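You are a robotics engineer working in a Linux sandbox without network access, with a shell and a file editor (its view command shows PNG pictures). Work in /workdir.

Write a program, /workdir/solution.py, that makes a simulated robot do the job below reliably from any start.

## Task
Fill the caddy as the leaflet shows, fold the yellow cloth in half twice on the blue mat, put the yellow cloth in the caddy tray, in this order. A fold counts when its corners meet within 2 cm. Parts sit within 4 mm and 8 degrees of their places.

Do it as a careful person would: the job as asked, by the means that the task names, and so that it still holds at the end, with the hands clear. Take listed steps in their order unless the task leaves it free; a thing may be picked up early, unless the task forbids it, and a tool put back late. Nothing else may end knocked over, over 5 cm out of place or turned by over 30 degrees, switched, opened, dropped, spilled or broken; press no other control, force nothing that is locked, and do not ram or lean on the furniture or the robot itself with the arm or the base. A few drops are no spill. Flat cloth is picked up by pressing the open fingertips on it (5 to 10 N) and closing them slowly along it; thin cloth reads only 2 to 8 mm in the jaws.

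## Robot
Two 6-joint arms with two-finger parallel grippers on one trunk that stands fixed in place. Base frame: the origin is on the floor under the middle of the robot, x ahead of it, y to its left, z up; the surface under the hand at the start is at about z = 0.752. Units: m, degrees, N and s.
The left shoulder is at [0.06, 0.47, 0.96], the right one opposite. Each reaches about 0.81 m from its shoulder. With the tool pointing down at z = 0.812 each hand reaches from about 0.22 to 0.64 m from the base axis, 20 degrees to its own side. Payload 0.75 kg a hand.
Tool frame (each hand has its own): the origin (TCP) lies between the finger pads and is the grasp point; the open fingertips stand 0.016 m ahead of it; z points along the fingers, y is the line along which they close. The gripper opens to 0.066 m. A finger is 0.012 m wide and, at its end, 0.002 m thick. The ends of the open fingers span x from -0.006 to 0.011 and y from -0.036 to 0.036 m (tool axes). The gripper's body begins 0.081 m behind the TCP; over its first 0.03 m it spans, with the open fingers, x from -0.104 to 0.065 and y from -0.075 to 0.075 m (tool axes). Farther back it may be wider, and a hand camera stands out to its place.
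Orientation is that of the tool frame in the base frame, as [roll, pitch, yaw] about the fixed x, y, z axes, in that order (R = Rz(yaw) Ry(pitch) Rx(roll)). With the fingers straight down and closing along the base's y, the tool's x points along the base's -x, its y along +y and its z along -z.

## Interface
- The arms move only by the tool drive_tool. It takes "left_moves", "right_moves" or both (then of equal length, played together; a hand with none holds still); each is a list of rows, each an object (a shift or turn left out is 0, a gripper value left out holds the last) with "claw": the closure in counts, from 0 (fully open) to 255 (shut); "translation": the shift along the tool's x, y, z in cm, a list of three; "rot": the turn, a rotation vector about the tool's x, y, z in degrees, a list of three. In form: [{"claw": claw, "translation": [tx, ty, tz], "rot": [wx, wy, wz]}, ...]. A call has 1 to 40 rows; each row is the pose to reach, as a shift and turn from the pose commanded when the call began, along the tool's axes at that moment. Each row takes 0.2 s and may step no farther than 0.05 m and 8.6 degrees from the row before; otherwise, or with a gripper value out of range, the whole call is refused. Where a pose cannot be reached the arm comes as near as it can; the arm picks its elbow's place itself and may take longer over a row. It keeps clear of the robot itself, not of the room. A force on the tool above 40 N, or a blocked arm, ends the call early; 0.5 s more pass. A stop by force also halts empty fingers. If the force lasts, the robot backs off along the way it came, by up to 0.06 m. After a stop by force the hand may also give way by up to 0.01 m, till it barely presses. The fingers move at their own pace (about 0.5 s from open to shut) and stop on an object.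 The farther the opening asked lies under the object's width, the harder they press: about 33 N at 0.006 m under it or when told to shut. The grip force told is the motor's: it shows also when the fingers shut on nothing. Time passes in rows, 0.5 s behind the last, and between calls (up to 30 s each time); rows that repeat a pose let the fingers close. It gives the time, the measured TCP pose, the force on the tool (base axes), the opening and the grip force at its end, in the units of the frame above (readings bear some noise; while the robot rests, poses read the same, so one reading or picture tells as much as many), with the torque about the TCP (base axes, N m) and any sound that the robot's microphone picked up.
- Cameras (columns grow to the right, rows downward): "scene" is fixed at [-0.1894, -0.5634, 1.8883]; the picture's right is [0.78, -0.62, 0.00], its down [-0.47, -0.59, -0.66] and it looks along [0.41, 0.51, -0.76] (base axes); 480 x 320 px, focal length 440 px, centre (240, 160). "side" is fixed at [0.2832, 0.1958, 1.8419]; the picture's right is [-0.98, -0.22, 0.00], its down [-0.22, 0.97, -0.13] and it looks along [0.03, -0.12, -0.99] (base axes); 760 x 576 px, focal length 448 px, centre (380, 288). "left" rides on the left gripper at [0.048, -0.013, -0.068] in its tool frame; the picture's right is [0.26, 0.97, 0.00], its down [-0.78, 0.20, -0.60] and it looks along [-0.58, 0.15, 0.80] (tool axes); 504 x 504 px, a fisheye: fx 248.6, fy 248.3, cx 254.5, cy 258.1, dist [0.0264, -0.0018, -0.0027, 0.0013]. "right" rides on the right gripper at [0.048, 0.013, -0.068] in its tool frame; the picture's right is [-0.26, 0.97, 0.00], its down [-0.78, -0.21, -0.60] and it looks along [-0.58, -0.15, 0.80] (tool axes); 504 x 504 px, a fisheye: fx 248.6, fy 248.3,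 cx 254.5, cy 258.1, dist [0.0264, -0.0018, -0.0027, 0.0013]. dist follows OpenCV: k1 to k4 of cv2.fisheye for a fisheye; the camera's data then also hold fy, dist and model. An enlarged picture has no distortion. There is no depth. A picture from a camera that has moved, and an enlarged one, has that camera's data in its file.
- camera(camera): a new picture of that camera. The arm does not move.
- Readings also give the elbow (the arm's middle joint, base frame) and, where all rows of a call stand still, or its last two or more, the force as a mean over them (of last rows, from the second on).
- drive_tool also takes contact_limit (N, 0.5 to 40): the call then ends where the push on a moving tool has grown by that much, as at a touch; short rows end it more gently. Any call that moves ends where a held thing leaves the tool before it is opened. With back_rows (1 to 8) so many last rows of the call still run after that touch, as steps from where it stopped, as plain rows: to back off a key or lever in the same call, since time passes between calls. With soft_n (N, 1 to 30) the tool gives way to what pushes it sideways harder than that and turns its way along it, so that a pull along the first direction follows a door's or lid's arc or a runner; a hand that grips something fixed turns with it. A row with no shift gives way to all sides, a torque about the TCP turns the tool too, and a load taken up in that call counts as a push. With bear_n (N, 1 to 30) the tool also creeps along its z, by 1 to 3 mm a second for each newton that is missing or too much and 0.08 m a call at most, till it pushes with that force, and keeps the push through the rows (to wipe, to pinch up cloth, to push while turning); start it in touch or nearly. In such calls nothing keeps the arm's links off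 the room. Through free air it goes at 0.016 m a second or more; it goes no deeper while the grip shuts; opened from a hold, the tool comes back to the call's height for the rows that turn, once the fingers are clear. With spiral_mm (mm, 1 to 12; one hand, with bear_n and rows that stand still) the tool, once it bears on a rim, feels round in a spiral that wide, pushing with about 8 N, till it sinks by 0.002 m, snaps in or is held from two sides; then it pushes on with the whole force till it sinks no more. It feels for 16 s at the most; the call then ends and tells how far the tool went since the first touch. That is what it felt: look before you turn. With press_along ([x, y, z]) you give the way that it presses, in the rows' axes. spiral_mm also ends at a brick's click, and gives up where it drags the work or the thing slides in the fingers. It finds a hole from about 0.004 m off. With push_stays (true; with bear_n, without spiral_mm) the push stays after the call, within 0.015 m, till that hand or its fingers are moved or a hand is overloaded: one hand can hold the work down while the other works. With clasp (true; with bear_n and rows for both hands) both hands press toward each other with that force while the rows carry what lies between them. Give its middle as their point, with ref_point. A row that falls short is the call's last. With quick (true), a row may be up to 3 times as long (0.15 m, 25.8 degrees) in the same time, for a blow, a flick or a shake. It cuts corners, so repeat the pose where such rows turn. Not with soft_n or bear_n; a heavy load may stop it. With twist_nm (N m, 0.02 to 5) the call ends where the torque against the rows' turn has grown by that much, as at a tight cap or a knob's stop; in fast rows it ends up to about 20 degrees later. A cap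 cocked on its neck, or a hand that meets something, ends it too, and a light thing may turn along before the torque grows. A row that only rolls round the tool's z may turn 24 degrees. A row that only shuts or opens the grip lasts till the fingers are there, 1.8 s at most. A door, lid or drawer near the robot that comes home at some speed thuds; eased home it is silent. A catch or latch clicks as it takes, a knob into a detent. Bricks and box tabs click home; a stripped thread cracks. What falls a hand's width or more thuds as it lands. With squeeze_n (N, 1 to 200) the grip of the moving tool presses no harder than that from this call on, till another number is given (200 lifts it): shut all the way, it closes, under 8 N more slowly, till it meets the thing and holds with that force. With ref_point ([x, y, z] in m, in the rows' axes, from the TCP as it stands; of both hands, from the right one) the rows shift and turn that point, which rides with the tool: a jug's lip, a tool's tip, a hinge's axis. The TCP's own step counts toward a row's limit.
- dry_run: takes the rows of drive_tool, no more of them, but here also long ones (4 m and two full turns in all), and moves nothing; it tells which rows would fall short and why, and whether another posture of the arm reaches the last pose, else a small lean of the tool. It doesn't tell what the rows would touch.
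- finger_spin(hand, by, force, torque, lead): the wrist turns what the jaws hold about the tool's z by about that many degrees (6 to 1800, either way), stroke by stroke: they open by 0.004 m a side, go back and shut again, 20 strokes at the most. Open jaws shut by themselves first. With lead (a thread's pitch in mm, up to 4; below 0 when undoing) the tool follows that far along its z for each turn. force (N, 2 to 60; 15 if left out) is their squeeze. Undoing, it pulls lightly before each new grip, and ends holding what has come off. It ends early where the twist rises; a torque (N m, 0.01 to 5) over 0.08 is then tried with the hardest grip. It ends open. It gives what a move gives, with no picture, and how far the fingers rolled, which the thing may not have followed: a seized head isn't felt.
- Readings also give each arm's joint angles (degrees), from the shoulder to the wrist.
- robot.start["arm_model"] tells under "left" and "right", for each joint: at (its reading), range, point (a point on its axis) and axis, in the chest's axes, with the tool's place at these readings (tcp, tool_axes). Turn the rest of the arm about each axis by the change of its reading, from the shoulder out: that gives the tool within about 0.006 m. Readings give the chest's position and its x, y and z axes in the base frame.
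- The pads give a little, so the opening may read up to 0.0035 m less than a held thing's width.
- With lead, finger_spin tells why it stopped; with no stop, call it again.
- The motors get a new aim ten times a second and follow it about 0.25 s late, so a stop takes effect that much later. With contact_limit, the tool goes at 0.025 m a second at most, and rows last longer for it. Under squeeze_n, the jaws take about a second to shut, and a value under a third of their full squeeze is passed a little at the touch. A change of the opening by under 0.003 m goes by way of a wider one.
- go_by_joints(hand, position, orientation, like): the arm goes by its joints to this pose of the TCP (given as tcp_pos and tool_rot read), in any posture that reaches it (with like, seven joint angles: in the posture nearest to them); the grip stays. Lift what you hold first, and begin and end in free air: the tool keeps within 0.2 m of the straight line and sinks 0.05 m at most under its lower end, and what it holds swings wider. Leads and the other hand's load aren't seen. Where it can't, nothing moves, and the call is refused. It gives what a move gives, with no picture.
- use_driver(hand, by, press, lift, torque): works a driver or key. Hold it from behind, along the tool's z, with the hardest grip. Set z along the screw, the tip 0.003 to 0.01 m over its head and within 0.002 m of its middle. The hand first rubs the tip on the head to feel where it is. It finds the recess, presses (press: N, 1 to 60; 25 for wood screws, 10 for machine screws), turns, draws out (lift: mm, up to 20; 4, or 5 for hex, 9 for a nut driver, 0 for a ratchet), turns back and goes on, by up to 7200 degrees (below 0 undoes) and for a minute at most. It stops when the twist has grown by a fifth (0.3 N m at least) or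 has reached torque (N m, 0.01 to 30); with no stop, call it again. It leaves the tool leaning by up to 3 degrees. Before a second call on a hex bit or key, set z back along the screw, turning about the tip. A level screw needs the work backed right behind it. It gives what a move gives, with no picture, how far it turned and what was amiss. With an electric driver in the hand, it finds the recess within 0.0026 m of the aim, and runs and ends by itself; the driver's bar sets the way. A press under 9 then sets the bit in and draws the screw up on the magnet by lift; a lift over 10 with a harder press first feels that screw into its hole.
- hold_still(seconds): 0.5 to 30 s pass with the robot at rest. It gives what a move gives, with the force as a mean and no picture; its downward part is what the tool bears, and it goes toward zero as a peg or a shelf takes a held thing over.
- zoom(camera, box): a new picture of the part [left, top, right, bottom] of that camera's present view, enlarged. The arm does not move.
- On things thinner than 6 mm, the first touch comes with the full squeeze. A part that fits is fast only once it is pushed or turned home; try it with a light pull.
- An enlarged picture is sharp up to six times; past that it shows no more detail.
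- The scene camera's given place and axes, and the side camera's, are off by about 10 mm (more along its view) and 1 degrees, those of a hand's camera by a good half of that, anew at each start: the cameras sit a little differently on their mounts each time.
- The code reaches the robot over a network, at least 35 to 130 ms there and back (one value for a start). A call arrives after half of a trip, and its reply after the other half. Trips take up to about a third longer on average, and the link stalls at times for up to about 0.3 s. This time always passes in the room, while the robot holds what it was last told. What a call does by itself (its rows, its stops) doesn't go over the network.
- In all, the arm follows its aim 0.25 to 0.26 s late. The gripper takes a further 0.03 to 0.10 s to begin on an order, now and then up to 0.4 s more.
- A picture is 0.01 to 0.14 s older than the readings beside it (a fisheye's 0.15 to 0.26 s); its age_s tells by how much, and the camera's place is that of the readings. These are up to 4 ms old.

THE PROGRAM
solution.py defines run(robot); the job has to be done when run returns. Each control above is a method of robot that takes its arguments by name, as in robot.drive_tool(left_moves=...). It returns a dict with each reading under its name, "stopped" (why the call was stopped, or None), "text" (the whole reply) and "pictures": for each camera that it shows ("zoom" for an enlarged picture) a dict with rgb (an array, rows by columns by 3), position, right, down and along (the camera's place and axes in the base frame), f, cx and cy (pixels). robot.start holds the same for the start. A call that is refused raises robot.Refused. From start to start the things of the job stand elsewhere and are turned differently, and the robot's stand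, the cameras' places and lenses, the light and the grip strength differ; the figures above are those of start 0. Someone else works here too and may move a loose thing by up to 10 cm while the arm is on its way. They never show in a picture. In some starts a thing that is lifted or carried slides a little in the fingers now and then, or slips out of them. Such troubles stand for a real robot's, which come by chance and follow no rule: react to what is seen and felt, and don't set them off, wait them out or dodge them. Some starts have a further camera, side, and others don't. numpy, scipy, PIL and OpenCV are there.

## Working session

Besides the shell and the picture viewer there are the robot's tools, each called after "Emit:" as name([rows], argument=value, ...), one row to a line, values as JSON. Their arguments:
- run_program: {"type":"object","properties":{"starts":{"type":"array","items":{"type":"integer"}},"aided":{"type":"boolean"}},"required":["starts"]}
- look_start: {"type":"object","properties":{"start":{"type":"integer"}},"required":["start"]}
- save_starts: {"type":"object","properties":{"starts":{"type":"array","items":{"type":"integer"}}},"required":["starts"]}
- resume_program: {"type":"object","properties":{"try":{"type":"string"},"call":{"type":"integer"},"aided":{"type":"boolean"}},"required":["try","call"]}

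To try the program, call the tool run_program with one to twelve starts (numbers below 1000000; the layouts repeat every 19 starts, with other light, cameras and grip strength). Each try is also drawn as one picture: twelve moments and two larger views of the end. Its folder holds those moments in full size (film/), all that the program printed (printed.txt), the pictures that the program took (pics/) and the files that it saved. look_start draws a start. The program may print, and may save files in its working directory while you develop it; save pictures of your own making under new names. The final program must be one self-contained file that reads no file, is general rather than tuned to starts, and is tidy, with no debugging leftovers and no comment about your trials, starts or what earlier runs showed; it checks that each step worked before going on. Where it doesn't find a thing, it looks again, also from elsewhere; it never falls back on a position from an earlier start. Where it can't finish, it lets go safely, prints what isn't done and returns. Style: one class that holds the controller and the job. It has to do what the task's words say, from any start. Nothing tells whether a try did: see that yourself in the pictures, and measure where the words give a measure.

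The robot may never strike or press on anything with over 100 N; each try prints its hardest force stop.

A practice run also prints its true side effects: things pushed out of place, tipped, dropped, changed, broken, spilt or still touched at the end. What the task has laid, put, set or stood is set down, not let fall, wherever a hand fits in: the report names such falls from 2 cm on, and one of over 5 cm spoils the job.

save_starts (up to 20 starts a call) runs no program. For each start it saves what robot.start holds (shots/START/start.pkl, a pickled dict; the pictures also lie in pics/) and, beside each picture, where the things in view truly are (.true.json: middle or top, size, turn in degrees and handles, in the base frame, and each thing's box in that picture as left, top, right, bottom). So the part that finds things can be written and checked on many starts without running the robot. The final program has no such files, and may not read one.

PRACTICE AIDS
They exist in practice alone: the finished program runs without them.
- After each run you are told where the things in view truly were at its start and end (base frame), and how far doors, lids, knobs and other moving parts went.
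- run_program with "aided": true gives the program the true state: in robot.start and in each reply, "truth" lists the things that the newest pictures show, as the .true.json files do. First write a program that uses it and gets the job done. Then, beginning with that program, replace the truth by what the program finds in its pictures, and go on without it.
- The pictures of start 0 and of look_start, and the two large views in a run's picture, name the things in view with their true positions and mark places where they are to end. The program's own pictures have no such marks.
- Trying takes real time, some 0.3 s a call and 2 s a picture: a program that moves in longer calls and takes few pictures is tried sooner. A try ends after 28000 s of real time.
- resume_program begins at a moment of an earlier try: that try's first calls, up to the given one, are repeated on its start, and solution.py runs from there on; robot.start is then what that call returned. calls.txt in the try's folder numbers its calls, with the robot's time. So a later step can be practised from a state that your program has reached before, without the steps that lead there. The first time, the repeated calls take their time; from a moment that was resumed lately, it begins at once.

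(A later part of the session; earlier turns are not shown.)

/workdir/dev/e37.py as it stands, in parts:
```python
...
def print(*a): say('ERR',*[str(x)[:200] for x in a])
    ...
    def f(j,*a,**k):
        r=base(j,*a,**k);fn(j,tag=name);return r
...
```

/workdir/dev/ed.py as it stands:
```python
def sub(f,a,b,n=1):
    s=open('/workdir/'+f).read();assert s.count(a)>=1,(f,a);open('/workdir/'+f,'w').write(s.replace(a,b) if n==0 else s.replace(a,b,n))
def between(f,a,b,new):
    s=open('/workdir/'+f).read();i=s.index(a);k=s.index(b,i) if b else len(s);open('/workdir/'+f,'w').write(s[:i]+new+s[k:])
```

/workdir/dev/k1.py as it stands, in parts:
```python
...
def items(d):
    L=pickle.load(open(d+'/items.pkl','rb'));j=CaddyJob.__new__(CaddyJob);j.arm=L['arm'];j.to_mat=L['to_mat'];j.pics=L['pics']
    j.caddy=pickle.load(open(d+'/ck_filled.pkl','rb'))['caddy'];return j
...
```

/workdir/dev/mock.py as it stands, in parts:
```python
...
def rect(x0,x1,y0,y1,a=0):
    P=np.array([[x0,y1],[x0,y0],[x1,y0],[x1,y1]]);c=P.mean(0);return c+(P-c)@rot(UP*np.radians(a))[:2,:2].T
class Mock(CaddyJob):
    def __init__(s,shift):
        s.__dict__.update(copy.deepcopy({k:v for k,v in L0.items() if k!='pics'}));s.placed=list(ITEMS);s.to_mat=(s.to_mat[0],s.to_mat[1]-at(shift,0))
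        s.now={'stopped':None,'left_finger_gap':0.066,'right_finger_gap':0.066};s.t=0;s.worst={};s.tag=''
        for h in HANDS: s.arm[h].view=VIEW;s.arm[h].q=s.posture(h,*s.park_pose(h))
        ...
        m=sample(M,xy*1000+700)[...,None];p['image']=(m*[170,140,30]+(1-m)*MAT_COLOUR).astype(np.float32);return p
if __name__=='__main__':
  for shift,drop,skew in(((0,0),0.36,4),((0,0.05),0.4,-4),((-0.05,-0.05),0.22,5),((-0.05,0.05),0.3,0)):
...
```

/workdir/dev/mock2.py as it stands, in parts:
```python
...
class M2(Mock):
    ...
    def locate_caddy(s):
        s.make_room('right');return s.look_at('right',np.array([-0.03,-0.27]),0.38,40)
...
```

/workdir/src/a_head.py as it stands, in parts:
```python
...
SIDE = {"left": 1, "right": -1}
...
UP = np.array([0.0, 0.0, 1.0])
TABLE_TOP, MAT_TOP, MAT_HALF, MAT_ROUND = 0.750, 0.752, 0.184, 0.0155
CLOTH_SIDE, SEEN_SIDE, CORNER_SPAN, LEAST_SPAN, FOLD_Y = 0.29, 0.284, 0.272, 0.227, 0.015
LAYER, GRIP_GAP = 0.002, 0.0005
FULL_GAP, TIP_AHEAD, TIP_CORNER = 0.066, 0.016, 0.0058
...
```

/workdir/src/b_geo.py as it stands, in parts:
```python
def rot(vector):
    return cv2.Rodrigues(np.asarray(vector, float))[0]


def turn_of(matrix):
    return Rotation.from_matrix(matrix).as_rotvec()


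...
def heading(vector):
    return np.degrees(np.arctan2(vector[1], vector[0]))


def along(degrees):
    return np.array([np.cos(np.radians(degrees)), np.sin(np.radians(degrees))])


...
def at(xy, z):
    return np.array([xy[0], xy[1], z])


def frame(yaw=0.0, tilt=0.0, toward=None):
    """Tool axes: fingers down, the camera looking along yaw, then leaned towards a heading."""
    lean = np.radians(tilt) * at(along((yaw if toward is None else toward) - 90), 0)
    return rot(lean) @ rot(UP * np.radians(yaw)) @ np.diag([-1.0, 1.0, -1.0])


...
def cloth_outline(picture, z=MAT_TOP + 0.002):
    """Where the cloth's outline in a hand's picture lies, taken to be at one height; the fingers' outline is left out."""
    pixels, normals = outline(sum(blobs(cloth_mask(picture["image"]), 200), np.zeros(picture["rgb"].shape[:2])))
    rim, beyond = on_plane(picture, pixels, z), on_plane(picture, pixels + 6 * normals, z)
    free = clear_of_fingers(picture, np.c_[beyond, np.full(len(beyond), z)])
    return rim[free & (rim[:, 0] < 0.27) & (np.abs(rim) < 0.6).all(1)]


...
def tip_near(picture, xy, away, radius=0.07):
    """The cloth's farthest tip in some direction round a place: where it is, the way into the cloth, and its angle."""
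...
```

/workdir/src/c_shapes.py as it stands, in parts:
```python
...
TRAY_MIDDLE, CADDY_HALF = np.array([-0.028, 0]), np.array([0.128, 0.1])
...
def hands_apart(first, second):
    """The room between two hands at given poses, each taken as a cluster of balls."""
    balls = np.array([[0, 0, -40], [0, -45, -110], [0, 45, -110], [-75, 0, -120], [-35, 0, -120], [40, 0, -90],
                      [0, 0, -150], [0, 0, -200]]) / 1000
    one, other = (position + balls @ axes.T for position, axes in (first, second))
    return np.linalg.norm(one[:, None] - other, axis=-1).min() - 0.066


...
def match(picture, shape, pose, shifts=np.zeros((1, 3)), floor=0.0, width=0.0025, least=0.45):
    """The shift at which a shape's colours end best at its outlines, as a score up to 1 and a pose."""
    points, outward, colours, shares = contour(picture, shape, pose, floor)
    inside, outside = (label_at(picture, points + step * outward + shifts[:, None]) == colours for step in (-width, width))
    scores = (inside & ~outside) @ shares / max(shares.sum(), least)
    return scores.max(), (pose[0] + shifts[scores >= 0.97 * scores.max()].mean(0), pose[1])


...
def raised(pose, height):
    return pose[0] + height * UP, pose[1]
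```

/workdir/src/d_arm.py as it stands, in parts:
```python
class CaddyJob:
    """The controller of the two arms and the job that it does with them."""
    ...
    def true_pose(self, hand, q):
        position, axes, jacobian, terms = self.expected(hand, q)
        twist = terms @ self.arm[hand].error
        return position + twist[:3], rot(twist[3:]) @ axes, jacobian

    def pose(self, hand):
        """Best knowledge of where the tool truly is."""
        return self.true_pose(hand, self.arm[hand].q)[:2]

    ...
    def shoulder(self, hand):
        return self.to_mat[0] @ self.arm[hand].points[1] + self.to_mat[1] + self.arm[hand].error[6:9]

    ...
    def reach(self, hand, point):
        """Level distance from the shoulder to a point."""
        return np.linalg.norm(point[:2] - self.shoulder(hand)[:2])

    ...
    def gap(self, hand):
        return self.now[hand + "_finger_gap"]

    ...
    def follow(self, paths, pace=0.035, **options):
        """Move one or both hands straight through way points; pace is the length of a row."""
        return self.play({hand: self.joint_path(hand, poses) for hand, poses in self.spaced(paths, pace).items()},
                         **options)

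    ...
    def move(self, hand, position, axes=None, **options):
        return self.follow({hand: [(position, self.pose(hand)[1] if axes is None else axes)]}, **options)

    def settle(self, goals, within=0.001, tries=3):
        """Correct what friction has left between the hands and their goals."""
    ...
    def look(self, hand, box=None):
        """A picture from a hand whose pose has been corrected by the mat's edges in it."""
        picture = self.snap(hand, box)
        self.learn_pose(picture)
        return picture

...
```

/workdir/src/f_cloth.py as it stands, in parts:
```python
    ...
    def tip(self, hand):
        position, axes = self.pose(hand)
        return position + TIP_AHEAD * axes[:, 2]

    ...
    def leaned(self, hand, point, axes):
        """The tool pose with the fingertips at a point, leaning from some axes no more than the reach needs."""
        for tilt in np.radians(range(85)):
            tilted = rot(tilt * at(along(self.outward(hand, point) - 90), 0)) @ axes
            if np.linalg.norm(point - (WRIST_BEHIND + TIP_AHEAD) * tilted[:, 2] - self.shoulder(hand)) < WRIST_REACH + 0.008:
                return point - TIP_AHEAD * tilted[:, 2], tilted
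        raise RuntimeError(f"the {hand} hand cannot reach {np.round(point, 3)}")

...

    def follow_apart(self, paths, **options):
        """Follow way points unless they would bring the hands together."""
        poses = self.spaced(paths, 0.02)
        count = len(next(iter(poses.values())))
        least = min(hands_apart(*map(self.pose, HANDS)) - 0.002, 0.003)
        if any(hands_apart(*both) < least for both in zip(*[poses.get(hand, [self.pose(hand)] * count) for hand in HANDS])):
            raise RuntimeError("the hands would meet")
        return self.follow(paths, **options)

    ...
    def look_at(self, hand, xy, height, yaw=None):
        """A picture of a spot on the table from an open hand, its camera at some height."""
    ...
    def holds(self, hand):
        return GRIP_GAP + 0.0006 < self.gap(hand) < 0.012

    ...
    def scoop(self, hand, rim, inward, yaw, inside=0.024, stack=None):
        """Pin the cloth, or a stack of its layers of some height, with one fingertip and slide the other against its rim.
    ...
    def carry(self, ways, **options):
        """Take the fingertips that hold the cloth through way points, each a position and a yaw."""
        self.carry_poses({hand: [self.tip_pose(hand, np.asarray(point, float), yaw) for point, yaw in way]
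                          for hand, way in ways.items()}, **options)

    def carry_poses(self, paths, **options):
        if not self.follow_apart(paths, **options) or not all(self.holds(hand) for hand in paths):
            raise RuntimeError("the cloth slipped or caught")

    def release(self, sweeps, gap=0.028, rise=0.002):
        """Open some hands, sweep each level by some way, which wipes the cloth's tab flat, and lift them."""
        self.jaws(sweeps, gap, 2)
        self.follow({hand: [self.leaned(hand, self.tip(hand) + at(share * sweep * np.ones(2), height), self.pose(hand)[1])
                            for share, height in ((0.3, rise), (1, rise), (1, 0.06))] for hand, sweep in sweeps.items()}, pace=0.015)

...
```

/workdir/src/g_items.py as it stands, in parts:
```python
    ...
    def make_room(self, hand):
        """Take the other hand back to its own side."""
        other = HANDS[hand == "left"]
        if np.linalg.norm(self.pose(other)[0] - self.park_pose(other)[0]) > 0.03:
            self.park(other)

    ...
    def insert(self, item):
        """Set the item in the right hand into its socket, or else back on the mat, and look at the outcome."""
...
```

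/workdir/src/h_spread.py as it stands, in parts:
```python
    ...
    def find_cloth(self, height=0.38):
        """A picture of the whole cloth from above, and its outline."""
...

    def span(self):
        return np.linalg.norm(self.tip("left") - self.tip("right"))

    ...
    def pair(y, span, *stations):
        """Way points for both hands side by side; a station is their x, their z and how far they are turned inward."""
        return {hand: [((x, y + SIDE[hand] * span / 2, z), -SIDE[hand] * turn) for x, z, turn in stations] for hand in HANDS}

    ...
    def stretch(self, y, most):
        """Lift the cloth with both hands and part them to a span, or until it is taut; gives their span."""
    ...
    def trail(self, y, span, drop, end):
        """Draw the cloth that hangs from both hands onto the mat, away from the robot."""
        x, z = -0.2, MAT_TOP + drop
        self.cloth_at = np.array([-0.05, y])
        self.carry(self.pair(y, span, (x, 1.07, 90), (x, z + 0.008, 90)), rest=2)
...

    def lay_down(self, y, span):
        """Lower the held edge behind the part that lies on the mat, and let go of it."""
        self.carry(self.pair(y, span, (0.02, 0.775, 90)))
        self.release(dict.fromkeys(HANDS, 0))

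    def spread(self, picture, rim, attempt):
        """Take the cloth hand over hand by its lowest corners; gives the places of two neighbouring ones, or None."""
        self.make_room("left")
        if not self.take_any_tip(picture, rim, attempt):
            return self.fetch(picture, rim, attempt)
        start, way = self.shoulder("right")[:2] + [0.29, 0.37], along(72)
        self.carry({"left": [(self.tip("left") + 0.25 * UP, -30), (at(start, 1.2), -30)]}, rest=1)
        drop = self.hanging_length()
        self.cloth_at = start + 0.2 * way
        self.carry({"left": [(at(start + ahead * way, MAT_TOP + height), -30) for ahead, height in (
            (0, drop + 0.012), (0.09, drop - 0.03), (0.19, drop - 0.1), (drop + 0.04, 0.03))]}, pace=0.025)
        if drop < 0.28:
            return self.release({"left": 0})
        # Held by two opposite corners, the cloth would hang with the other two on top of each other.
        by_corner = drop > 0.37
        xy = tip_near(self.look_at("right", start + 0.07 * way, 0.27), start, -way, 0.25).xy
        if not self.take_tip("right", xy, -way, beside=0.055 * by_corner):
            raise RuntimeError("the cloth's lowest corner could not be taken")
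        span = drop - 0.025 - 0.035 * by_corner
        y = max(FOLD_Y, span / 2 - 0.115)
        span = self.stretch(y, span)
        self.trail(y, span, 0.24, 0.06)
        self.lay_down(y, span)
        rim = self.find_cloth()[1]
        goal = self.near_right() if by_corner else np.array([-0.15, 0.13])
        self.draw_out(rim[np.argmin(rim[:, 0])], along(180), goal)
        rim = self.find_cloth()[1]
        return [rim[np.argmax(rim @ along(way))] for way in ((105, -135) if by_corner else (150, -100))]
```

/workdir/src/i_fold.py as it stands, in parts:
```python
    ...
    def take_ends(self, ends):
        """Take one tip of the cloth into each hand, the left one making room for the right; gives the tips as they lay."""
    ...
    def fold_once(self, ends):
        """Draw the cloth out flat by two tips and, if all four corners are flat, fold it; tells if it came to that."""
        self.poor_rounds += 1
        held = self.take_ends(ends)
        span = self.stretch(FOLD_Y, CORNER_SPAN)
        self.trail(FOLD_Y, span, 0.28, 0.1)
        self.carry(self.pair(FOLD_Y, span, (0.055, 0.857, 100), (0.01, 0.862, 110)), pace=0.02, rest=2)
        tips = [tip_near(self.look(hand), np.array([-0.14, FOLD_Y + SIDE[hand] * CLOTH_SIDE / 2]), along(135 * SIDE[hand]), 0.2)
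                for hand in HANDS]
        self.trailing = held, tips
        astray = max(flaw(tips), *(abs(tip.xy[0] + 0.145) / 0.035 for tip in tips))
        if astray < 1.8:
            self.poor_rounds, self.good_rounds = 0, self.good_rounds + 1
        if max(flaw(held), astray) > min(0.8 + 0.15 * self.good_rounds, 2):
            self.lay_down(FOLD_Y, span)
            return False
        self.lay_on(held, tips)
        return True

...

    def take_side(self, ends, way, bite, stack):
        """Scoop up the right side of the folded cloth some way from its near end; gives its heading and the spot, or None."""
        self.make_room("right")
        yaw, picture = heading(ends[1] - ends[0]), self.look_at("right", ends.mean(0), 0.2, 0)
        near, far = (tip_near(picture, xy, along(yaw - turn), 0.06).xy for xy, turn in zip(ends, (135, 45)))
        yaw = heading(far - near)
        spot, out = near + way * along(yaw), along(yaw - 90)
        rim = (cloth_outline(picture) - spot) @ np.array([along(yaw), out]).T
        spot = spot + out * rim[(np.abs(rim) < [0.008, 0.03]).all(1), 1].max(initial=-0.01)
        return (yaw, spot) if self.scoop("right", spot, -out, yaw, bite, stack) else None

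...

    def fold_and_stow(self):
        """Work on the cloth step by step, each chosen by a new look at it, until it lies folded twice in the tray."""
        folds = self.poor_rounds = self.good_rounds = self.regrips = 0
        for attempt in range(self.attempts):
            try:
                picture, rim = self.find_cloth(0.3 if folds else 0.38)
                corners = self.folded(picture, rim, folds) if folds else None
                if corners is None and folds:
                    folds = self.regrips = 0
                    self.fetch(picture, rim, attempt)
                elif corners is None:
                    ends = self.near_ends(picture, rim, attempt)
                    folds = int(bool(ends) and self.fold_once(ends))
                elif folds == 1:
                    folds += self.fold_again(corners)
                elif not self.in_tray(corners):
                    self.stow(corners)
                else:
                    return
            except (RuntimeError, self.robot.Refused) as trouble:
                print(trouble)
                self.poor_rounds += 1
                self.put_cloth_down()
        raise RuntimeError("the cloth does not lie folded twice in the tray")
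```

```bash
cd /workdir; cat > /tmp/e.py <<'EOF'
import sys;sys.path.insert(0,'dev')
from ed import sub
import re
s=open('src/i_fold.py').read()
a=s.index("    def take_side(");b=s.index("    def fold_and_stow(")
new='''    def find_side(self, hand, ends, side):
        """A close picture of the folded cloth's left or right side, with the near and the far end of that side."""
        self.make_room(hand)
        yaw, picture = heading(ends[1] - ends[0]), self.look_at(hand, ends.mean(0), 0.2, 0)
        return picture, *(tip_near(picture, xy, along(yaw + SIDE[side] * turn), 0.06).xy for xy, turn in zip(ends, (135, 45)))

    def take_side(self, hand, ends, way, bite, stack):
        """Scoop up the right side of the folded cloth some way from its near end; gives the side's heading, or None."""
        picture, near, far = self.find_side(hand, ends, "right")
        yaw = heading(far - near)
        spot, out = near + way * along(yaw), along(yaw - 90)
        rim = (cloth_outline(picture) - spot) @ np.array([along(yaw), out]).T
        spot = spot + out * rim[(np.abs(rim) < [0.008, 0.03]).all(1), 1].max(initial=-0.01)
        return yaw if self.scoop(hand, spot, -out, yaw, bite, stack) else None

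    def fold_again(self, corners):
        """Lay the strip's right end on its left one; tells if it did. The wrist leads, so that the whole end turns over."""
        way, bite, stack = self.grips[self.regrips % len(self.grips)]
        self.regrips += 1
        _, near, far = self.find_side("left", corners[[0, 3]], "left")
        first, last, tab = self.take_side("left", corners[1:3], way, bite, stack), heading(far - near), bite - 0.008
        if first is None or not 0.00195 < self.gap("left") < 0.0065:
            self.follow({"left": [raised(self.pose("left"), -0.01)]}, pace=0.008)
            self.release({"left": np.array([0, -0.03])}, 0.024, 0)
            return False
        start, axes, onward = self.tip("left")[:2], self.pose("left")[1], along(last + 90)
        end = near + way * along(last) - tab * onward
        path = [self.leaned("left", at(start + share * (end - start), MAT_TOP + height),
                            rot(UP * np.radians(share * (last - first))) @ rot(np.radians(-lean) * at(along(first), 0)) @ axes)
                for share, height, lean in self.arc]
        self.carry_poses({"left": path[:-1]}, pace=0.02, rest=2)
        self.look("left")
        self.carry_poses({"left": path[-1:]}, pace=0.01, rest=1)
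        self.settle({"left": path[-1]}, 0.002, 2)
        self.release({"left": (tab + 0.006) * onward}, *self.letting)
        self.cloth_at, self.lowest = (near + far) / 2 - CLOTH_SIDE / 4 * onward, near + 0.002 * along(last + 135)
        return True

    def tray(self):
        """The middle of the tray's floor and the caddy's heading."""
        origin, axes = self.caddy
        return origin[:2] + axes[:2, :2] @ TRAY_MIDDLE, heading(axes[:, 0])

    def draw_folded(self, hand, corners, middle, last, stations=()):
        """Draw the folded cloth by its closed side to a place and heading, by way of stations: how far beyond it and how high."""
        bite, onward = 0.021, along(last - 90)
        first = self.take_side(hand, corners[1:3], CLOTH_SIDE / 4, bite, 0.0055)
        if first is None:
            raise RuntimeError("the folded cloth could not be taken")
        start, axes, tab = self.tip(hand), self.pose(hand)[1], bite - 0.008 - self.slip
        way = [(start + at(0.005 * along(first - 90), 0.008), axes)]
        way += [(at(middle + ahead * onward, z), rot(UP * np.radians(last - first)) @ axes)
                for ahead, z in (*stations, (0.07 - tab, 0.778), (0.08 - tab, 0.767))
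                if ahead > min((start[:2] - middle) @ onward + 0.01, 0.01)]
        self.carry_poses({hand: [self.leaned(hand, *step) for step in way]}, pace=0.015, rest=1)
        self.release({hand: (tab + 0.008) * onward}, 0.024, 0.007)
        self.cloth_at = middle

    def stow(self, corners):
        """Bring the folded cloth within the right hand's reach and draw it over the tray's rim onto its floor."""
        self.lowest, pull = None, 1.2 * (self.reach("right", corners[1:3].mean(0)) - 0.572) * along(-90)
        if pull[1] < -0.03:
            self.draw_folded("left", corners, corners.mean(0) + pull, heading(corners[2] - corners[1]))
            corners = corners + pull
        self.locate_caddy()
        self.draw_folded("right", corners, *self.tray(), ((-0.165, 0.777), (-0.125, 0.805), (-0.06, 0.805), (0, 0.795)))

'''
s=s[:a]+new+s[b:]
open('src/i_fold.py','w').write(s)
sub('src/i_fold.py','''        held = self.take_ends(ends)
        span = self.stretch(FOLD_Y, CORNER_SPAN)
        self.trail(FOLD_Y, span, 0.28, 0.1)
        self.carry(self.pair(FOLD_Y, span,''','''        held, y = self.take_ends(ends), self.fold_line()
        span = self.stretch(y, CORNER_SPAN)
        self.trail(y, span, 0.28, 0.1)
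        self.carry(self.pair(y, span,''')
sub('src/i_fold.py','FOLD_Y + SIDE','y + SIDE')
sub('src/i_fold.py','self.lay_down(FOLD_Y, span)','self.lay_down(y, span)')
sub('src/h_spread.py','max(FOLD_Y, span','max(self.fold_line(), span')
sub('src/h_spread.py','''    def span(self):''','''    def fold_line(self):
        """The y at which to lay the cloth out, so that the left hand can reach across it."""
        x, y, _ = self.shoulder("left")
        return np.clip(y - np.sqrt(0.583 ** 2 - (x + 0.14) ** 2) + 0.135, 0.015, 0.055)

    def span(self):''')
sub('src/a_head.py','CLOTH_SIDE, SEEN_SIDE, CORNER_SPAN, LEAST_SPAN, FOLD_Y = 0.29, 0.284, 0.272, 0.227, 0.015','CLOTH_SIDE, CORNER_SPAN, LEAST_SPAN = 0.29, 0.272, 0.227')
EOF
python3 /tmp/e.py; grep -n "SEEN_SIDE\|FOLD_Y" src/*.py; cat dev/smoke.py dev/lib.py
```

```text
src/b_geo.py:176:    return max(abs(np.linalg.norm(tips[0].xy - tips[1].xy) - SEEN_SIDE) / 0.016, *(abs(tip.angle - 107) / 28 for tip in tips))
"""exercise the debug wrappers offline: python3 dev/smoke.py cl4.py e27.py"""
import sys,os
from mock2 import *
import mock2
start=pickle.load(open('/workdir/shots/0/start.pkl','rb'))
ns=dict(vars(mock2))
class M3(M2):
    def drive(s,*a,**k):
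        r=super().drive(*a,**k);s.now['time_s']=s.t;return r
    def snap(s,camera,box=None):
        if camera in HANDS: return super().snap(camera,box)
        K=four_corners(s.poly) if np.ptp(s.poly[:,1])>0.2 else s.poly[[np.argmax(s.poly@along(135))]*4];K=K[[0,0,1,1]]+[[0,0],[0.012,0],[0,-0.011],[0.002,0.013]]
        s.truth={'blue mat':{'top':[0,0,0]},'yellow cloth':{'own_corners':np.c_[K,[0.753,0.77,0.77,0.754] if np.ptp(s.poly[:,1])>0.2 else [0.753,0.755,0.76,0.77]],'lies_open':0,'top_z':0}}
        return dict(start['pictures'][camera],camera=camera)
M3.learn_pose=lambda s,p:p.update(edge_fit=1.0)
ns['CaddyJob']=M3
src=''.join(open('/workdir/dev/'+f).read() for f in ['dbg.py']+sys.argv[1:])
j0=M3(np.zeros(2))
os.makedirs('/tmp/chk/x_start114',exist_ok=True);os.chdir('/tmp/chk/x_start114')
exec(src,ns)
j=ns['Dbg'].__new__(ns['Dbg']);j.__dict__.update(j0.__dict__);j.robot=M2.robot;j.drop=0.36;j.skew=2;j.cloth_at=np.array([0.05,0.3])
j.checkpoint=lambda n:None;j.fixed={k:v for k,v in start['pictures'].items() if k not in HANDS}
j.now.update(time_s=0,text='',**{h+k:0 for h in HANDS for k in('_gripper_force','_force')})
j.poly=np.array([[0,0.376],[0.008,0.272],[0.193,0.209],[0.197,0.414]])
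if 'final_look' in ns: j.in_socket=lambda *a:True;ns['final_look'](j)
try: ns['experiment'](j)
except TimeoutError: pass
ns['print']('x');j.dump()
sys.stdout.write(open('out.txt').read()[-int(os.environ.get("N",2500)):]);print(j.worst)
# fake robot: the real class up to its first move
import runpy
g=runpy.run_path('/workdir/solution.py')
class R:
    Refused=KeyError
    def drive_tool(s,**k): raise SystemError('first move')
r=R();r.start=start;g['run'](r);sys.stdout.write(open('out.txt').read()[-200:])
import sys,glob,pickle,os
sys.path.insert(0,'/workdir/dev')
from mont import mont
exec(''.join(open(f).read() for f in sorted(glob.glob('/workdir/src/*.py'))))
np.set_printoptions(precision=2,suppress=True,linewidth=200)
def last(s): return sorted(glob.glob(f'/workdir/runs/*_start{s}'))[-1]
def load(d):
    if isinstance(d,int): d=last(d)
    L=pickle.load(open(d+'/log.pkl','rb'))
    for p in L['pics']: p['image']=cv2.GaussianBlur(p['rgb'].astype(np.float32),(0,0),0.8)
    for h,k in(('right',2),('left',4)):
        if not hasattr(L['arm'][h],'gain'): p=L['pics'][k];L['arm'][h].gain=MAT_COLOUR/np.median(p['image'][mat_mask(p['image'])],0)
    for p in L['pics']:
        if p['camera'] in HANDS: p['image']*=L['arm'][p['camera']].gain;p['labels']=colour_labels(p['image'])
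    j=CaddyJob.__new__(CaddyJob);j.arm=L['arm'];j.to_mat=L['to_mat'];j.pics=L['pics'];j.truth=L['truth']
    return j
def bgr(p,g=0.8): return np.ascontiguousarray((255*(p['rgb'][...,::-1]/255.)**g).astype('uint8'))

NAMES=['screen mist bottle','dusting brush','swab box','lens pen','dropper bottle']
def draw(p,shape,pose,im=None,k=1,col=(0,255,255),floor=0):
    if im is None: im=cv2.resize(bgr(p),None,fx=k,fy=k,interpolation=cv2.INTER_CUBIC)
    for u in project(p,contour(p,shape,pose,floor)[0]): cv2.circle(im,tuple(np.rint(((u+.5)*k-.5)*8).astype(int)),8,col,-1,cv2.LINE_AA,3)
    return im
PAL=np.array([[128,128,128],[255,100,0],[255,255,255],[0,0,255],[0,0,0],[0,200,0],[0,140,255],[200,0,160]],np.uint8)
```

```bash
cd /workdir; cat > dev/mock2.py <<'EOF'
from mock import *
for k,v in dict(attempts=7,lead=0.004,balked=[],ledge=np.zeros(2),grips=[(0.062,0.027,0.0028)],letting=(0.01,0.008),
  arc=[(.1,.04,35),(.3,.075,60),(.5,.095,70),(.75,.058,62),(.9,.028,52),(1,.016,45)]).items():
    if not hasattr(CaddyJob,k): setattr(CaddyJob,k,v)
class M2(Mock):
    robot=SimpleNamespace(Refused=KeyError);off=0
    def drive(s,paths,*a,**k):
        r=super().drive(paths,*a,**k);s.low('apart',hands_apart(s.pose('left'),s.pose('right')))
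        for h,P in paths.items():
            for q in P:
                s.low('limit',np.degrees(np.min([q-s.arm[h].limits[:,0],s.arm[h].limits[:,1]-q]))/1000);p,A,_=s.true_pose(h,q)
                s.low('body',min((p+A@[x,y,-0.081])[2] for x in(-0.104,0.065) for y in(-0.075,0.075))-MAT_TOP-0.012)
        return r
    def draw_out(s,xy,away,goal):
        super().draw_out(xy,away,goal);w=55 if goal[1]<0.05 else -30;B=goal-0.016*along(w);s.poly=B+np.array([[0,0],0.29*along(w-22),0.36*along(w),0.16*along(w+45)]) if xy[1]>0.2 or w>0 else np.array([B,B+0.29*along(-56),[0.1,0.0],[0.04,0.2]])
    def low(s,k,v):
        if v<s.worst.get(k,(9e9,))[0]: s.worst[k]=(round(float(v),3),'.'.join(dict.fromkeys(f.name for f in traceback.extract_stack()[2:-1] if f.name not in('drive','play','follow','follow_apart','carry_poses','<genexpr>'))))
    def fold_once(s,e):
        r=super().fold_once(e);y=s.fold_line()+s.off;s.poly=rect(-0.142,0.003 if r else 0.085,y-0.145,y+0.145,s.skew);return r
    def fold_again(s,c):
        r=super().fold_again(c)
        if r: s.poly=np.array([c[0],(c[0]+c[1])/2,(c[2]+c[3])/2,c[3]])
        return r
    def take_side(s,h,e,l,*a):
        r=super().take_side(h,e,l,*a);l=4 if l==CLOTH_SIDE/4 else 2;s.calls=getattr(s,'calls',0)+1
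        if s.__class__.__name__=='M2': print('   take',h,l,r and round(r),'tilt',int(np.degrees(np.arccos(-s.pose(h)[1][2,2]))),'yaw',round(s.yaw(h)),end=';')
        if l==2: s.now[h+'_finger_gap']=0.0017 if s.calls==1 else 0.003
        return r
    def look_at_layers(s,*a):
        o,t,k=super().look_at_layers(*a);s.looks=getattr(s,'looks',0)+1;return o,t+(s.looks%2)*np.array([0.006,-0.01]),k
    def locate_caddy(s):
        s.make_room('right');return s.look_at('right',np.array([-0.03,-0.27]),0.38,40)
    def draw_folded(s,h,c,m,*a):
        super().draw_folded(h,c,m,*a);s.poly=rect(m[0]-0.0725,m[0]+0.0725,m[1]-0.0725,m[1]+0.0725)
    def hanging_length(s):
        s.move("right",np.array([-0.17,-0.36,0.92]),frame(70,20),rest=2,gap=FULL_GAP);T=s.shoulder('right')[:2]+[0.31,0.44];s.poly=T+np.array([[0,0],0.07*along(30),0.3*along(65),0.3*along(80),0.07*along(115)]);return s.drop
    def trail(s,y,span,drop,end):
        CaddyJob.trail(s,y,span,drop,end);s.poly=np.array([[-0.08,y],[0.05,y-0.17],[0.05,y+0.17]]) if drop<0.25 else rect(end-0.242,end+0.05,y-0.145,y+0.145,s.skew)
    def put_cloth_down(s):
        print("  in",[f.name for f in traceback.extract_tb(sys.exc_info()[2])][:5]);super().put_cloth_down()
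if __name__=='__main__':
  for shift,drop,skew,off in(((0,0),0.36,4,-0.02),((0,0),0.36,-4,0.02),((0,0.05),0.4,-4,0),((-0.05,-0.05),0.3,5,-0.015),((-0.05,0.05),0.39,0,0.015)):
    for what in 'fs'[:int(os.environ.get('W',2))]:
      j=M2(np.array(shift));j.robot=M2.robot;j.drop=drop;j.skew=skew;j.off=off;j.cloth_at=np.array([0.05,0.3])
      try:
        j.poly=np.array([[0,0.376],[0.008,0.272],[0.193,0.209],[0.197,0.414]])
        if what=='f': j.fold_and_stow()
        else: j.poor_rounds=j.good_rounds=0;j.fold_once(j.spread(*j.find_cloth(),0))
        print('ok',what,round(j.t),round(j.fold_line(),3))
      except Exception as e: print("FAIL",e,[f.name for f in traceback.extract_tb(sys.exc_info()[2])][:6])
      print(shift,{k:v for k,v in j.worst.items() if v[0]<dict(room=0.004,apart=0.02,J6=12,J7=25,limit=0.012).get(k,0.003)})
EOF
time python3 dev/mock2.py
```

```text
FAIL name 'SEEN_SIDE' is not defined ['<module>', 'fold_and_stow', 'fold_once', 'fold_once', 'flaw']
(0, 0) {}
FAIL name 'SEEN_SIDE' is not defined ['<module>', 'fold_once', 'fold_once', 'flaw']
(0, 0) {'limit': (0.008, 'fold_once.take_ends.take_tip.scoop')}
FAIL name 'SEEN_SIDE' is not defined ['<module>', 'fold_and_stow', 'fold_once', 'fold_once', 'flaw']
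(0, 0) {}
FAIL name 'SEEN_SIDE' is not defined ['<module>', 'fold_once', 'fold_once', 'flaw']
(0, 0) {'limit': (0.008, 'fold_once.take_ends.take_tip.scoop')}
FAIL name 'SEEN_SIDE' is not defined ['<module>', 'fold_and_stow', 'fold_once', 'fold_once', 'flaw']
(0, 0.05) {}
FAIL name 'SEEN_SIDE' is not defined ['<module>', 'fold_once', 'fold_once', 'flaw']
(0, 0.05) {'limit': (0.008, 'take_tip.scoop')}
FAIL name 'SEEN_SIDE' is not defined ['<module>', 'fold_and_stow', 'fold_once', 'fold_once', 'flaw']
(-0.05, -0.05) {'apart': (0.011, 'fold_once.stretch.carry')}
FAIL name 'SEEN_SIDE' is not defined ['<module>', 'fold_once', 'fold_once', 'flaw']
(-0.05, -0.05) {'apart': (0.011, 'fold_once.stretch.carry')}
FAIL name 'SEEN_SIDE' is not defined ['<module>', 'fold_and_stow', 'fold_once', 'fold_once', 'flaw']
(-0.05, 0.05) {}
FAIL name 'SEEN_SIDE' is not defined ['<module>', 'fold_once', 'fold_once', 'flaw']
(-0.05, 0.05) {'limit': (0.008, 'take_tip.scoop')}
real	0m20.795s
user	0m20.282s
sys	0m0.881s
```

```bash
cd /workdir; sed -i 's/^CLOTH_SIDE, CORNER_SPAN, LEAST_SPAN = 0.29, 0.272, 0.227/CLOTH_SIDE, SEEN_SIDE, CORNER_SPAN, LEAST_SPAN = 0.29, 0.284, 0.272, 0.227/' src/a_head.py; time python3 dev/mock2.py
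```

```text
   take left 2 4 tilt 21 yaw -26;   take left 2 4 tilt 21 yaw -26;the left hand cannot reach [-0.09  0.15  0.93]
  in ['fold_and_stow', 'find_cloth', 'look_at', 'travel', 'follow_apart']
   take left 4 4 tilt 11 yaw 4;   take right 4 0 tilt 11 yaw 0;ok f 438 0.045
(0, 0) {'J6': (-59.264, 'fold_again'), 'limit': (0.007, 'fold_again.take_side.scoop'), 'body': (-0.021, 'fold_again')}
ok s 135 0.045
(0, 0) {'limit': (0.008, 'fold_once.take_ends.take_tip.scoop')}
   take left 2 -4 tilt 13 yaw -4;   take left 2 -4 tilt 13 yaw -4;   take left 4 -3 tilt 11 yaw -3;   take right 4 0 tilt 11 yaw 0;ok f 367 0.045
(0, 0) {'limit': (0.008, 'fold_again.take_side.scoop')}
ok s 135 0.045
(0, 0) {'limit': (0.008, 'fold_once.take_ends.take_tip.scoop')}
   take left 2 -4 tilt 13 yaw -4;   take left 2 -4 tilt 13 yaw -4;   take left 4 -3 tilt 11 yaw -3;   take right 4 0 tilt 11 yaw 0;ok f 389 0.015
(0, 0.05) {'room': (0.002, 'fold_once.lay_down.carry'), 'limit': (0.008, 'fold_again.take_side.scoop')}
ok s 133 0.015
(0, 0.05) {'room': (0.002, 'fold_once.lay_down.carry'), 'limit': (0.008, 'take_tip.scoop')}
   take left 2 5 tilt 22 yaw -35;   take left 2 6 tilt 22 yaw -34;the left hand cannot reach [-0.07 -0.04  0.81]
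  in ['fold_and_stow', 'fold_again', 'fold_again', 'carry_poses', 'follow_apart']
   take left 2 6 tilt 22 yaw -34;the left hand cannot reach [-0.07 -0.04  0.81]
  in ['fold_and_stow', 'fold_again', 'fold_again', 'carry_poses', 'follow_apart']
   take left 2 6 tilt 22 yaw -34;the left hand cannot reach [-0.07 -0.04  0.81]
  in ['fold_and_stow', 'fold_again', 'fold_again', 'carry_poses', 'follow_apart']
   take left 2 6 tilt 22 yaw -34;the left hand cannot reach [-0.07 -0.04  0.81]
  in ['fold_and_stow', 'fold_again', 'fold_again', 'carry_poses', 'follow_apart']
FAIL the cloth does not lie folded twice in the tray ['<module>', 'fold_and_stow']
(-0.05, -0.05) {'apart': (0.011, 'fold_once.stretch.carry'), 'limit': (0.006, 'fold_again.release')}
ok s 137 0.055
(-0.05, -0.05) {'apart': (0.011, 'fold_once.stretch.carry')}
   take left 2 0 tilt 6 yaw 0;   take left 2 0 tilt 6 yaw 0;   take left 4 1 tilt 11 yaw 1;   take right 4 0 tilt 11 yaw 0;ok f 367 0.015
(-0.05, 0.05) {'limit': (0.009, 'fold_again.release')}
ok s 133 0.015
(-0.05, 0.05) {'limit': (0.008, 'take_tip.scoop')}
real	0m51.712s
user	0m51.913s
sys	0m0.852s
```

```bash
cd /workdir; grep -h "cloth fold_once" -A0 runs/047_*/out.txt | awk '{print}' | python3 -c "
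import sys,re,ast
for l in sys.stdin:
    C=ast.literal_eval(l[l.index('[['):l.index(']]')+2]);ys=sorted(c[1] for c in C)
    if max(c[0] for c in C)<-100: print(ys,[c[0] for c in sorted(C,key=lambda c:c[1])])
"; cat > dev/k1.py <<'EOF'
from mock2 import *
for shift,yend,skew in(((0,0),-0.10,0),((0,0),-0.11,3),((0,0),-0.12,4),((0,0),-0.08,-3),((-0.05,-0.05),-0.105,5),((-0.05,0.05),-0.13,0)):
    j=M2(np.array(shift));j.poly=rect(-0.142,0.003,yend,yend+0.29,skew);C=j.poly.copy();j.regrips=0;j.calls=1;Q=[]
    d=j.drive
    def drive(paths,*a,**k):
        if traceback.extract_stack()[-7].name=='fold_again' and 'left' in paths and j.holds('left'): Q.extend(paths['left'])
        return d(paths,*a,**k)
    j.drive=drive
    try: j.fold_again(C)
    except Exception as e: print(e)
    print(shift,yend,j.shoulder('left'),{k:v[0] for k,v in j.worst.items() if k in('J6','body')})
    if Q: Q=np.degrees(Q);print(Q[::3,2:].T.round().astype(int))
print(np.degrees(j.arm['left'].limits).T)
EOF
python3 dev/k1.py
```

```text
   take left 2 0 tilt 18 yaw -15;(0, 0) -0.1 [-0.41  0.43  0.96] {'J6': 5.553, 'body': -0.003}
[[  53   74   88  101  112  122  129  133  134  134  135  136  137]
 [ -16  -12   -3   66  133  139  135  129  127  126  124  119  109]
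 [  61   39   20    6   20   39   48   44   39   36   32   33   31]
 [  54   55   49  -18  -86  -93  -96  -99 -101 -101 -101  -99  -89]]
   take left 2 3 tilt 24 yaw -12;the left hand cannot reach [-0.08 -0.04  0.81]
(0, 0) -0.11 [-0.41  0.43  0.96] {'J6': 59.732, 'body': 0.043}
   take left 2 4 tilt 21 yaw -26;(0, 0) -0.12 [-0.41  0.43  0.96] {'J6': -59.333, 'body': -0.021}
[[ 53  73  88 100 111 121 130 135 137 137 138 140 142]
 [-18 -18 -18 -18 -19 -22 -27 -32 -33 -34 -35 -38 -45]
 [ 54  32  11  -9 -30 -50 -59 -57 -52 -49 -45 -46 -42]
 [ 45  50  53  56  59  61  60  56  53  52  50  51  58]]
   take left 2 -3 tilt 14 yaw -3;(0, 0) -0.08 [-0.41  0.43  0.96] {'J6': 15.392, 'body': 0.018}
[[ 54  74  88 100 111 120 126 129 129 129 130 131 131]
 [-13  -7   7  46 100 116 113 106 101  99  95  91  81]
 [ 66  45  28  16  22  38  45  41  36  34  30  31  32]
 [ 63  61  50  11 -43 -63 -68 -69 -69 -67 -65 -64 -53]]
   take left 2 6 tilt 22 yaw -34;the left hand cannot reach [-0.07 -0.04  0.81]
(-0.05, -0.05) -0.105 [-0.36  0.48  0.96] {'J6': 55.585, 'body': 0.046}
   take left 2 0 tilt 6 yaw 0;(-0.05, 0.05) -0.13 [-0.36  0.38  0.96] {'J6': 21.944, 'body': 0.027}
[[ 55  75  90 103 115 124 131 134 135 135 135 137 137]
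 [ -3   4  18  50  92 110 108 100  95  93  88  84  74]
 [ 71  51  33  23  26  41  48  43  38  36  33  34  36]
 [ 64  58  45  11 -34 -57 -64 -64 -62 -60 -57 -55 -45]]
[[-175. -104.    2. -175. -105. -175.]
 [ 175.   70.  178.  175.  126.  175.]]Traceback (most recent call last):
  File "<string>", line 4, in <module>
    C=ast.literal_eval(l[l.index('[['):l.index(']]')+2]);ys=sorted(c[1] for c in C)
                         ~~~~~~~^^^^^^
ValueError: substring not found
```

```bash
cd /workdir; grep -h "cloth fold_once" runs/04[567]_*/out.txt | python3 -c "
import sys,re,ast
import numpy as np
R=[]
for l in sys.stdin:
    if '[[' not in l: continue
    C=ast.literal_eval(l[l.index('[['):l.index(']]')+2]);C=sorted(C,key=lambda c:c[1])
    if max(c[0] for c in C)<-100: R.append([C[0][1],C[1][1],C[2][1],C[3][1],C[0][0],C[3][0]])
R=np.array(R);print(len(R));print(np.percentile(R,[0,10,25,50,75,90,100],axis=0).round())
"
cat > /tmp/e.py <<'EOF'
import sys;sys.path.insert(0,'dev')
from ed import sub
sub('src/i_fold.py','''        end = near + way * along(last) - tab * onward
        path = [self.leaned("left", at(start + share * (end - start), MAT_TOP + height),
                            rot(UP * np.radians(share * (last - first))) @ rot(np.radians(-lean) * at(along(first), 0)) @ axes)
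                for share, height, lean in self.arc]
''','''        end, path = near + way * along(last) - tab * onward, []
        for share, height, lean, upright in self.arc:
            # On the way the hand gives up its forward tilt, with which the wrist would come into line with the forearm.
            turn = rot(UP * np.radians(share * (last - first))) @ rot(np.radians(-lean) * at(along(first), 0))
            turn = turn @ rot(upright * turn_of(frame(self.yaw("left")) @ axes.T))
            path.append(self.leaned("left", at(start + share * (end - start), MAT_TOP + height), turn @ axes))
''')
sub('dev/mock2.py','[(.1,.04,35),(.3,.075,60),(.5,.095,70),(.75,.058,62),(.9,.028,52),(1,.016,45)]','[(.1,.04,35,.8),(.3,.075,60,.8),(.5,.095,70,.4),(.75,.058,62,0),(.9,.028,52,0),(1,.016,45,0)]')
EOF
python3 /tmp/e.py; python3 dev/k1.py
```

```text
37
[[-160. -153.  122.  131. -157. -157.]
 [-152. -144.  133.  141. -154. -154.]
 [-146. -138.  142.  149. -153. -151.]
 [-120. -116.  166.  171. -148. -144.]
 [-112. -106.  172.  176. -143. -139.]
 [-106.  -99.  179.  181. -140. -134.]
 [ -96.  -90.  190.  196. -126. -128.]]
   take left 2 0 tilt 18 yaw -15;(0, 0) -0.1 [-0.41  0.43  0.96] {'J6': 26.007, 'body': -0.003}
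[[  53   69   81   91  103  114  126  133  134  134  135  136  137]
 [ -15   -4   18   52   90  113  126  129  127  126  124  119  109]
 [  61   44   32   26   30   43   49   44   39   36   32   33   31]
 [  53   46   27   -7  -47  -72  -89  -99 -101 -101 -101  -99  -89]]
   take left 2 3 tilt 24 yaw -12;(0, 0) -0.11 [-0.41  0.43  0.96] {'J6': 21.608, 'body': -0.013}
[[  53   69   79   88  102  113  126  135  138  138  139  140  143  143]
 [ -23  -12    9   45   92  119  140  153  153  152  152  151  144  137]
 [  58   42   29   23   25   38   49   50   43   42   38   37   35   29]
 [  61   56   38    4  -45  -74  -95 -110 -117 -117 -120 -120 -115 -107]]
   take left 2 4 tilt 21 yaw -26;(0, 0) -0.12 [-0.41  0.43  0.96] {'J6': 22.114, 'body': -0.021}
[[  52   68   79   91  103  116  127  135  137  137  138  140  142]
 [ -17   -4   22   63  105  129  142  148  147  146  145  142  135]
 [  55   38   27   22   30   43   53   53   48   46   42   42   38]
 [  43   35   12  -29  -72  -97 -113 -124 -127 -128 -130 -129 -122]]
   take left 2 -3 tilt 14 yaw -3;(0, 0) -0.08 [-0.41  0.43  0.96] {'J6': 29.56, 'body': 0.018}
[[ 54  70  82  91 102 110 122 128 129 129 130 130 131 131]
 [-12  -2  16  44  78  98 108 108 101 101  96  93  85  75]
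 [ 66  49  36  30  32  43  51  44  36  35  31  30  32  33]
 [ 63  56  40  12 -24 -47 -62 -69 -69 -68 -66 -64 -58 -47]]
   take left 2 6 tilt 22 yaw -34;(-0.05, -0.05) -0.105 [-0.36  0.48  0.96] {'J6': 15.551, 'body': -0.029}
[[  51   69   81   95  108  120  131  138  141  142  143  146  149]
 [ -17   -5   22   79  125  147  158  163  162  162  162  159  155]
 [  53   35   22   16   28   45   58   61   57   55   51   51   46]
 [  40   33    9  -48  -96 -118 -130 -138 -141 -142 -144 -144 -141]]
   take left 2 0 tilt 6 yaw 0;(-0.05, 0.05) -0.13 [-0.36  0.38  0.96] {'J6': 24.739, 'body': 0.027}
[[ 54  74  89 100 112 120 129 134 135 135 135 136 137 137]
 [ -3   5  20  50  89 109 110 104  95  95  89  86  78  69]
 [ 71  51  35  25  29  42  52  47  38  38  33  33  35  38]
 [ 63  57  42  11 -31 -55 -64 -65 -62 -62 -57 -55 -50 -39]]
[[-175. -104.    2. -175. -105. -175.]
 [ 175.   70.  178.  175.  126.  175.]]
```

```bash
cd /workdir; for r in 043 045 046 047; do grep -H "cloth fold_once" runs/${r}_*/out.txt | python3 -c "
import sys,re,ast
import numpy as np
R=[]
for l in sys.stdin:
    if '[[' not in l: continue
    C=ast.literal_eval(l[l.index('[['):l.index(']]')+2]);C=sorted(C,key=lambda c:c[1]);n=int(re.search(r'start(\d+)',l).group(1))
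    if max(c[0] for c in C)<-100: R.append((n%19,C[0][1],C[3][1]))
print(sorted(R,key=lambda r:r[1]))
"; done; grep -h "FOLD_Y =" old/v*/a_head.py; grep -n "FOLD_Y" dev/e3[3-7].py
```

```text
[(2, -167, 119), (5, -156, 125), (13, -155, 136), (14, -154, 138), (18, -149, 139), (2, -147, 140), (8, -146, 148), (10, -143, 145), (11, -143, 145), (18, -135, 160), (17, -129, 157), (11, -119, 169), (5, -116, 170), (15, -115, 176), (16, -115, 177), (17, -111, 179), (16, -110, 178), (0, -108, 188), (15, -108, 184)]
[(8, -155, 149), (15, -151, 140), (7, -146, 145), (16, -146, 146), (8, -120, 174), (2, -118, 171), (15, -117, 166), (13, -116, 172), (10, -115, 173), (2, -104, 179), (4, -102, 191), (11, -98, 196), (13, -96, 185)]
[(11, -160, 139), (3, -153, 131), (0, -141, 168), (2, -140, 161), (17, -123, 172), (5, -120, 175), (4, -116, 177), (4, -114, 171), (12, -112, 171), (6, -109, 176), (7, -109, 179)]
[(13, -156, 132), (14, -151, 141), (15, -147, 141), (0, -147, 149), (2, -147, 145), (18, -136, 155), (3, -121, 169), (16, -120, 172), (17, -119, 164), (1, -113, 175), (4, -111, 176), (5, -108, 182), (5, -107, 180)]
CLOTH_SIDE, SEEN_SIDE, CORNER_SPAN, LEAST_SPAN, FOLD_Y = 0.29, 0.284, 0.272, 0.227, 0.015
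CLOTH_SIDE, CORNER_SPAN, FOLD_Y = 0.29, 0.272, 0.015
CLOTH_SIDE, SEEN_SIDE, CORNER_SPAN, LEAST_SPAN, FOLD_Y = 0.29, 0.284, 0.272, 0.227, 0.015
CLOTH_SIDE, SEEN_SIDE, CORNER_SPAN, LEAST_SPAN, FOLD_Y = 0.29, 0.284, 0.272, 0.227, 0.015
CLOTH_SIDE, SEEN_SIDE, CORNER_SPAN, LEAST_SPAN, FOLD_Y = 0.29, 0.284, 0.272, 0.227, 0.015
CLOTH_SIDE, SEEN_SIDE, CORNER_SPAN, LEAST_SPAN, FOLD_Y = 0.29, 0.284, 0.272, 0.227, 0.015
CLOTH_SIDE, SEEN_SIDE, CORNER_SPAN, LEAST_SPAN, FOLD_Y = 0.29, 0.284, 0.272, 0.227, 0.015
CLOTH_SIDE, SEEN_SIDE, CORNER_SPAN, LEAST_SPAN, FOLD_Y = 0.29, 0.284, 0.272, 0.227, 0.015
CLOTH_SIDE, SEEN_SIDE, CORNER_SPAN, LEAST_SPAN, FOLD_Y = 0.29, 0.284, 0.272, 0.227, 0.015
```

```bash
cd /workdir; for f in runs/04[567]_*/out.txt; do python3 - $f <<'EOF'
import sys,re,ast
o=[]
for l in open(sys.argv[1]):
    if re.match(r'\s*[\d.]+ fold_once',l):
        m=re.search(r'\((\w+|np\.\w+), (\[\(.*\)\]), .held',l);T=ast.literal_eval(m.group(2));o.append('%+d%s(%+d)'%((T[0][0][1]+T[1][0][1])/2-15,'*'*('True' in m.group(1)),T[0][0][0]-T[1][0][0]))
    elif 'cloth spread' in l: o.append('S')
    elif 'cloth draw_out' in l: o.append('D')
    elif ' fetch' in l: o.append('F')
print(sys.argv[1][5:17],*o)
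EOF
done
```

```text
045_start229
045_start230 D +30(-38) +8*(+1) F D S D S +20*(-23) F
045_start231
045_start232 D S S S +20(+41) -40(-28) +32*(+17) F
045_start233
045_start235 D D S +21(+5) -18*(-15) F
045_start236 D +47(-14) -4(+1) +10*(+12) F S D S -10*(-5) F
045_start238 D -9(+10) +16*(+5) F D S D S +21(+14)
045_start239 D D S -75(-70) +34(+13) -28(-2) +32*(+23) F D S +0(-31)
045_start241 D +0(+16) +12*(+10) F D S -13(+7) +28*(+16)
045_start243 D +56(+69) -17*(-7) F D S D S +11*(+6)
045_start244 D +44(+15) +9(+8) -16*(-11)
046_start245 D +47(-4) +9*(+11) F S +10(+34) -11(-86) S
046_start246
046_start247 D +48(+58) +1(-5) -14*(-9)
046_start249 D +86(+81) +9(+14) -10*(-7) F
046_start250 D D S +12(-17) -27*(-13) F S
046_start251 D -44(-16) +18*(+11) F D S +12(+25) +19*(+12) F
046_start252 D +22(+37) +11*(+7) F S -5(-51) D S +6(-13)
046_start253 D -33(+51) +13(+3) -27(+58) +18*(+14) F D S +15(+4)
046_start254 D D S +2(+120) +34(-3) D S +4(+3) +21*(+8) F
046_start256 D +55(+71) D S D S S -6(-28)
046_start258 D -42(-20) +30(+21) -18*(-4) F D
046_start259 D -9(-3) +16*(+10) F S D S +25(-157)
047_start260 D -38(-14) +26(+7) -30*(-14) F D S -3(-25) -61(-5)
047_start261 D +48(-8) -24(-61) D S -16*(-14) F
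047_start262 D +60(+82) +17(+13) -20*(-15) F D
047_start263 D +33(+41) +8*(+0) F
047_start264 D +52(+56) +4*(+7) F D S +12(+100)
047_start265 D +25(+61) -5*(-8) F S
047_start266 D +54(+62) -10*(-8) F D S -16(+14)
047_start267 D D S +11(+16) -8(-2) +15*(+8) F
047_start268 D +54(+44) +8(+7) -17*(-13) F S
047_start269 D +13(+29) +8*(+8) F S +15(-49)
047_start270 D -50(-55) +22*(+13) F D S +24(-7)
047_start271 D +34(-23) +22*(+18) F D S D S +23*(+18) F
```

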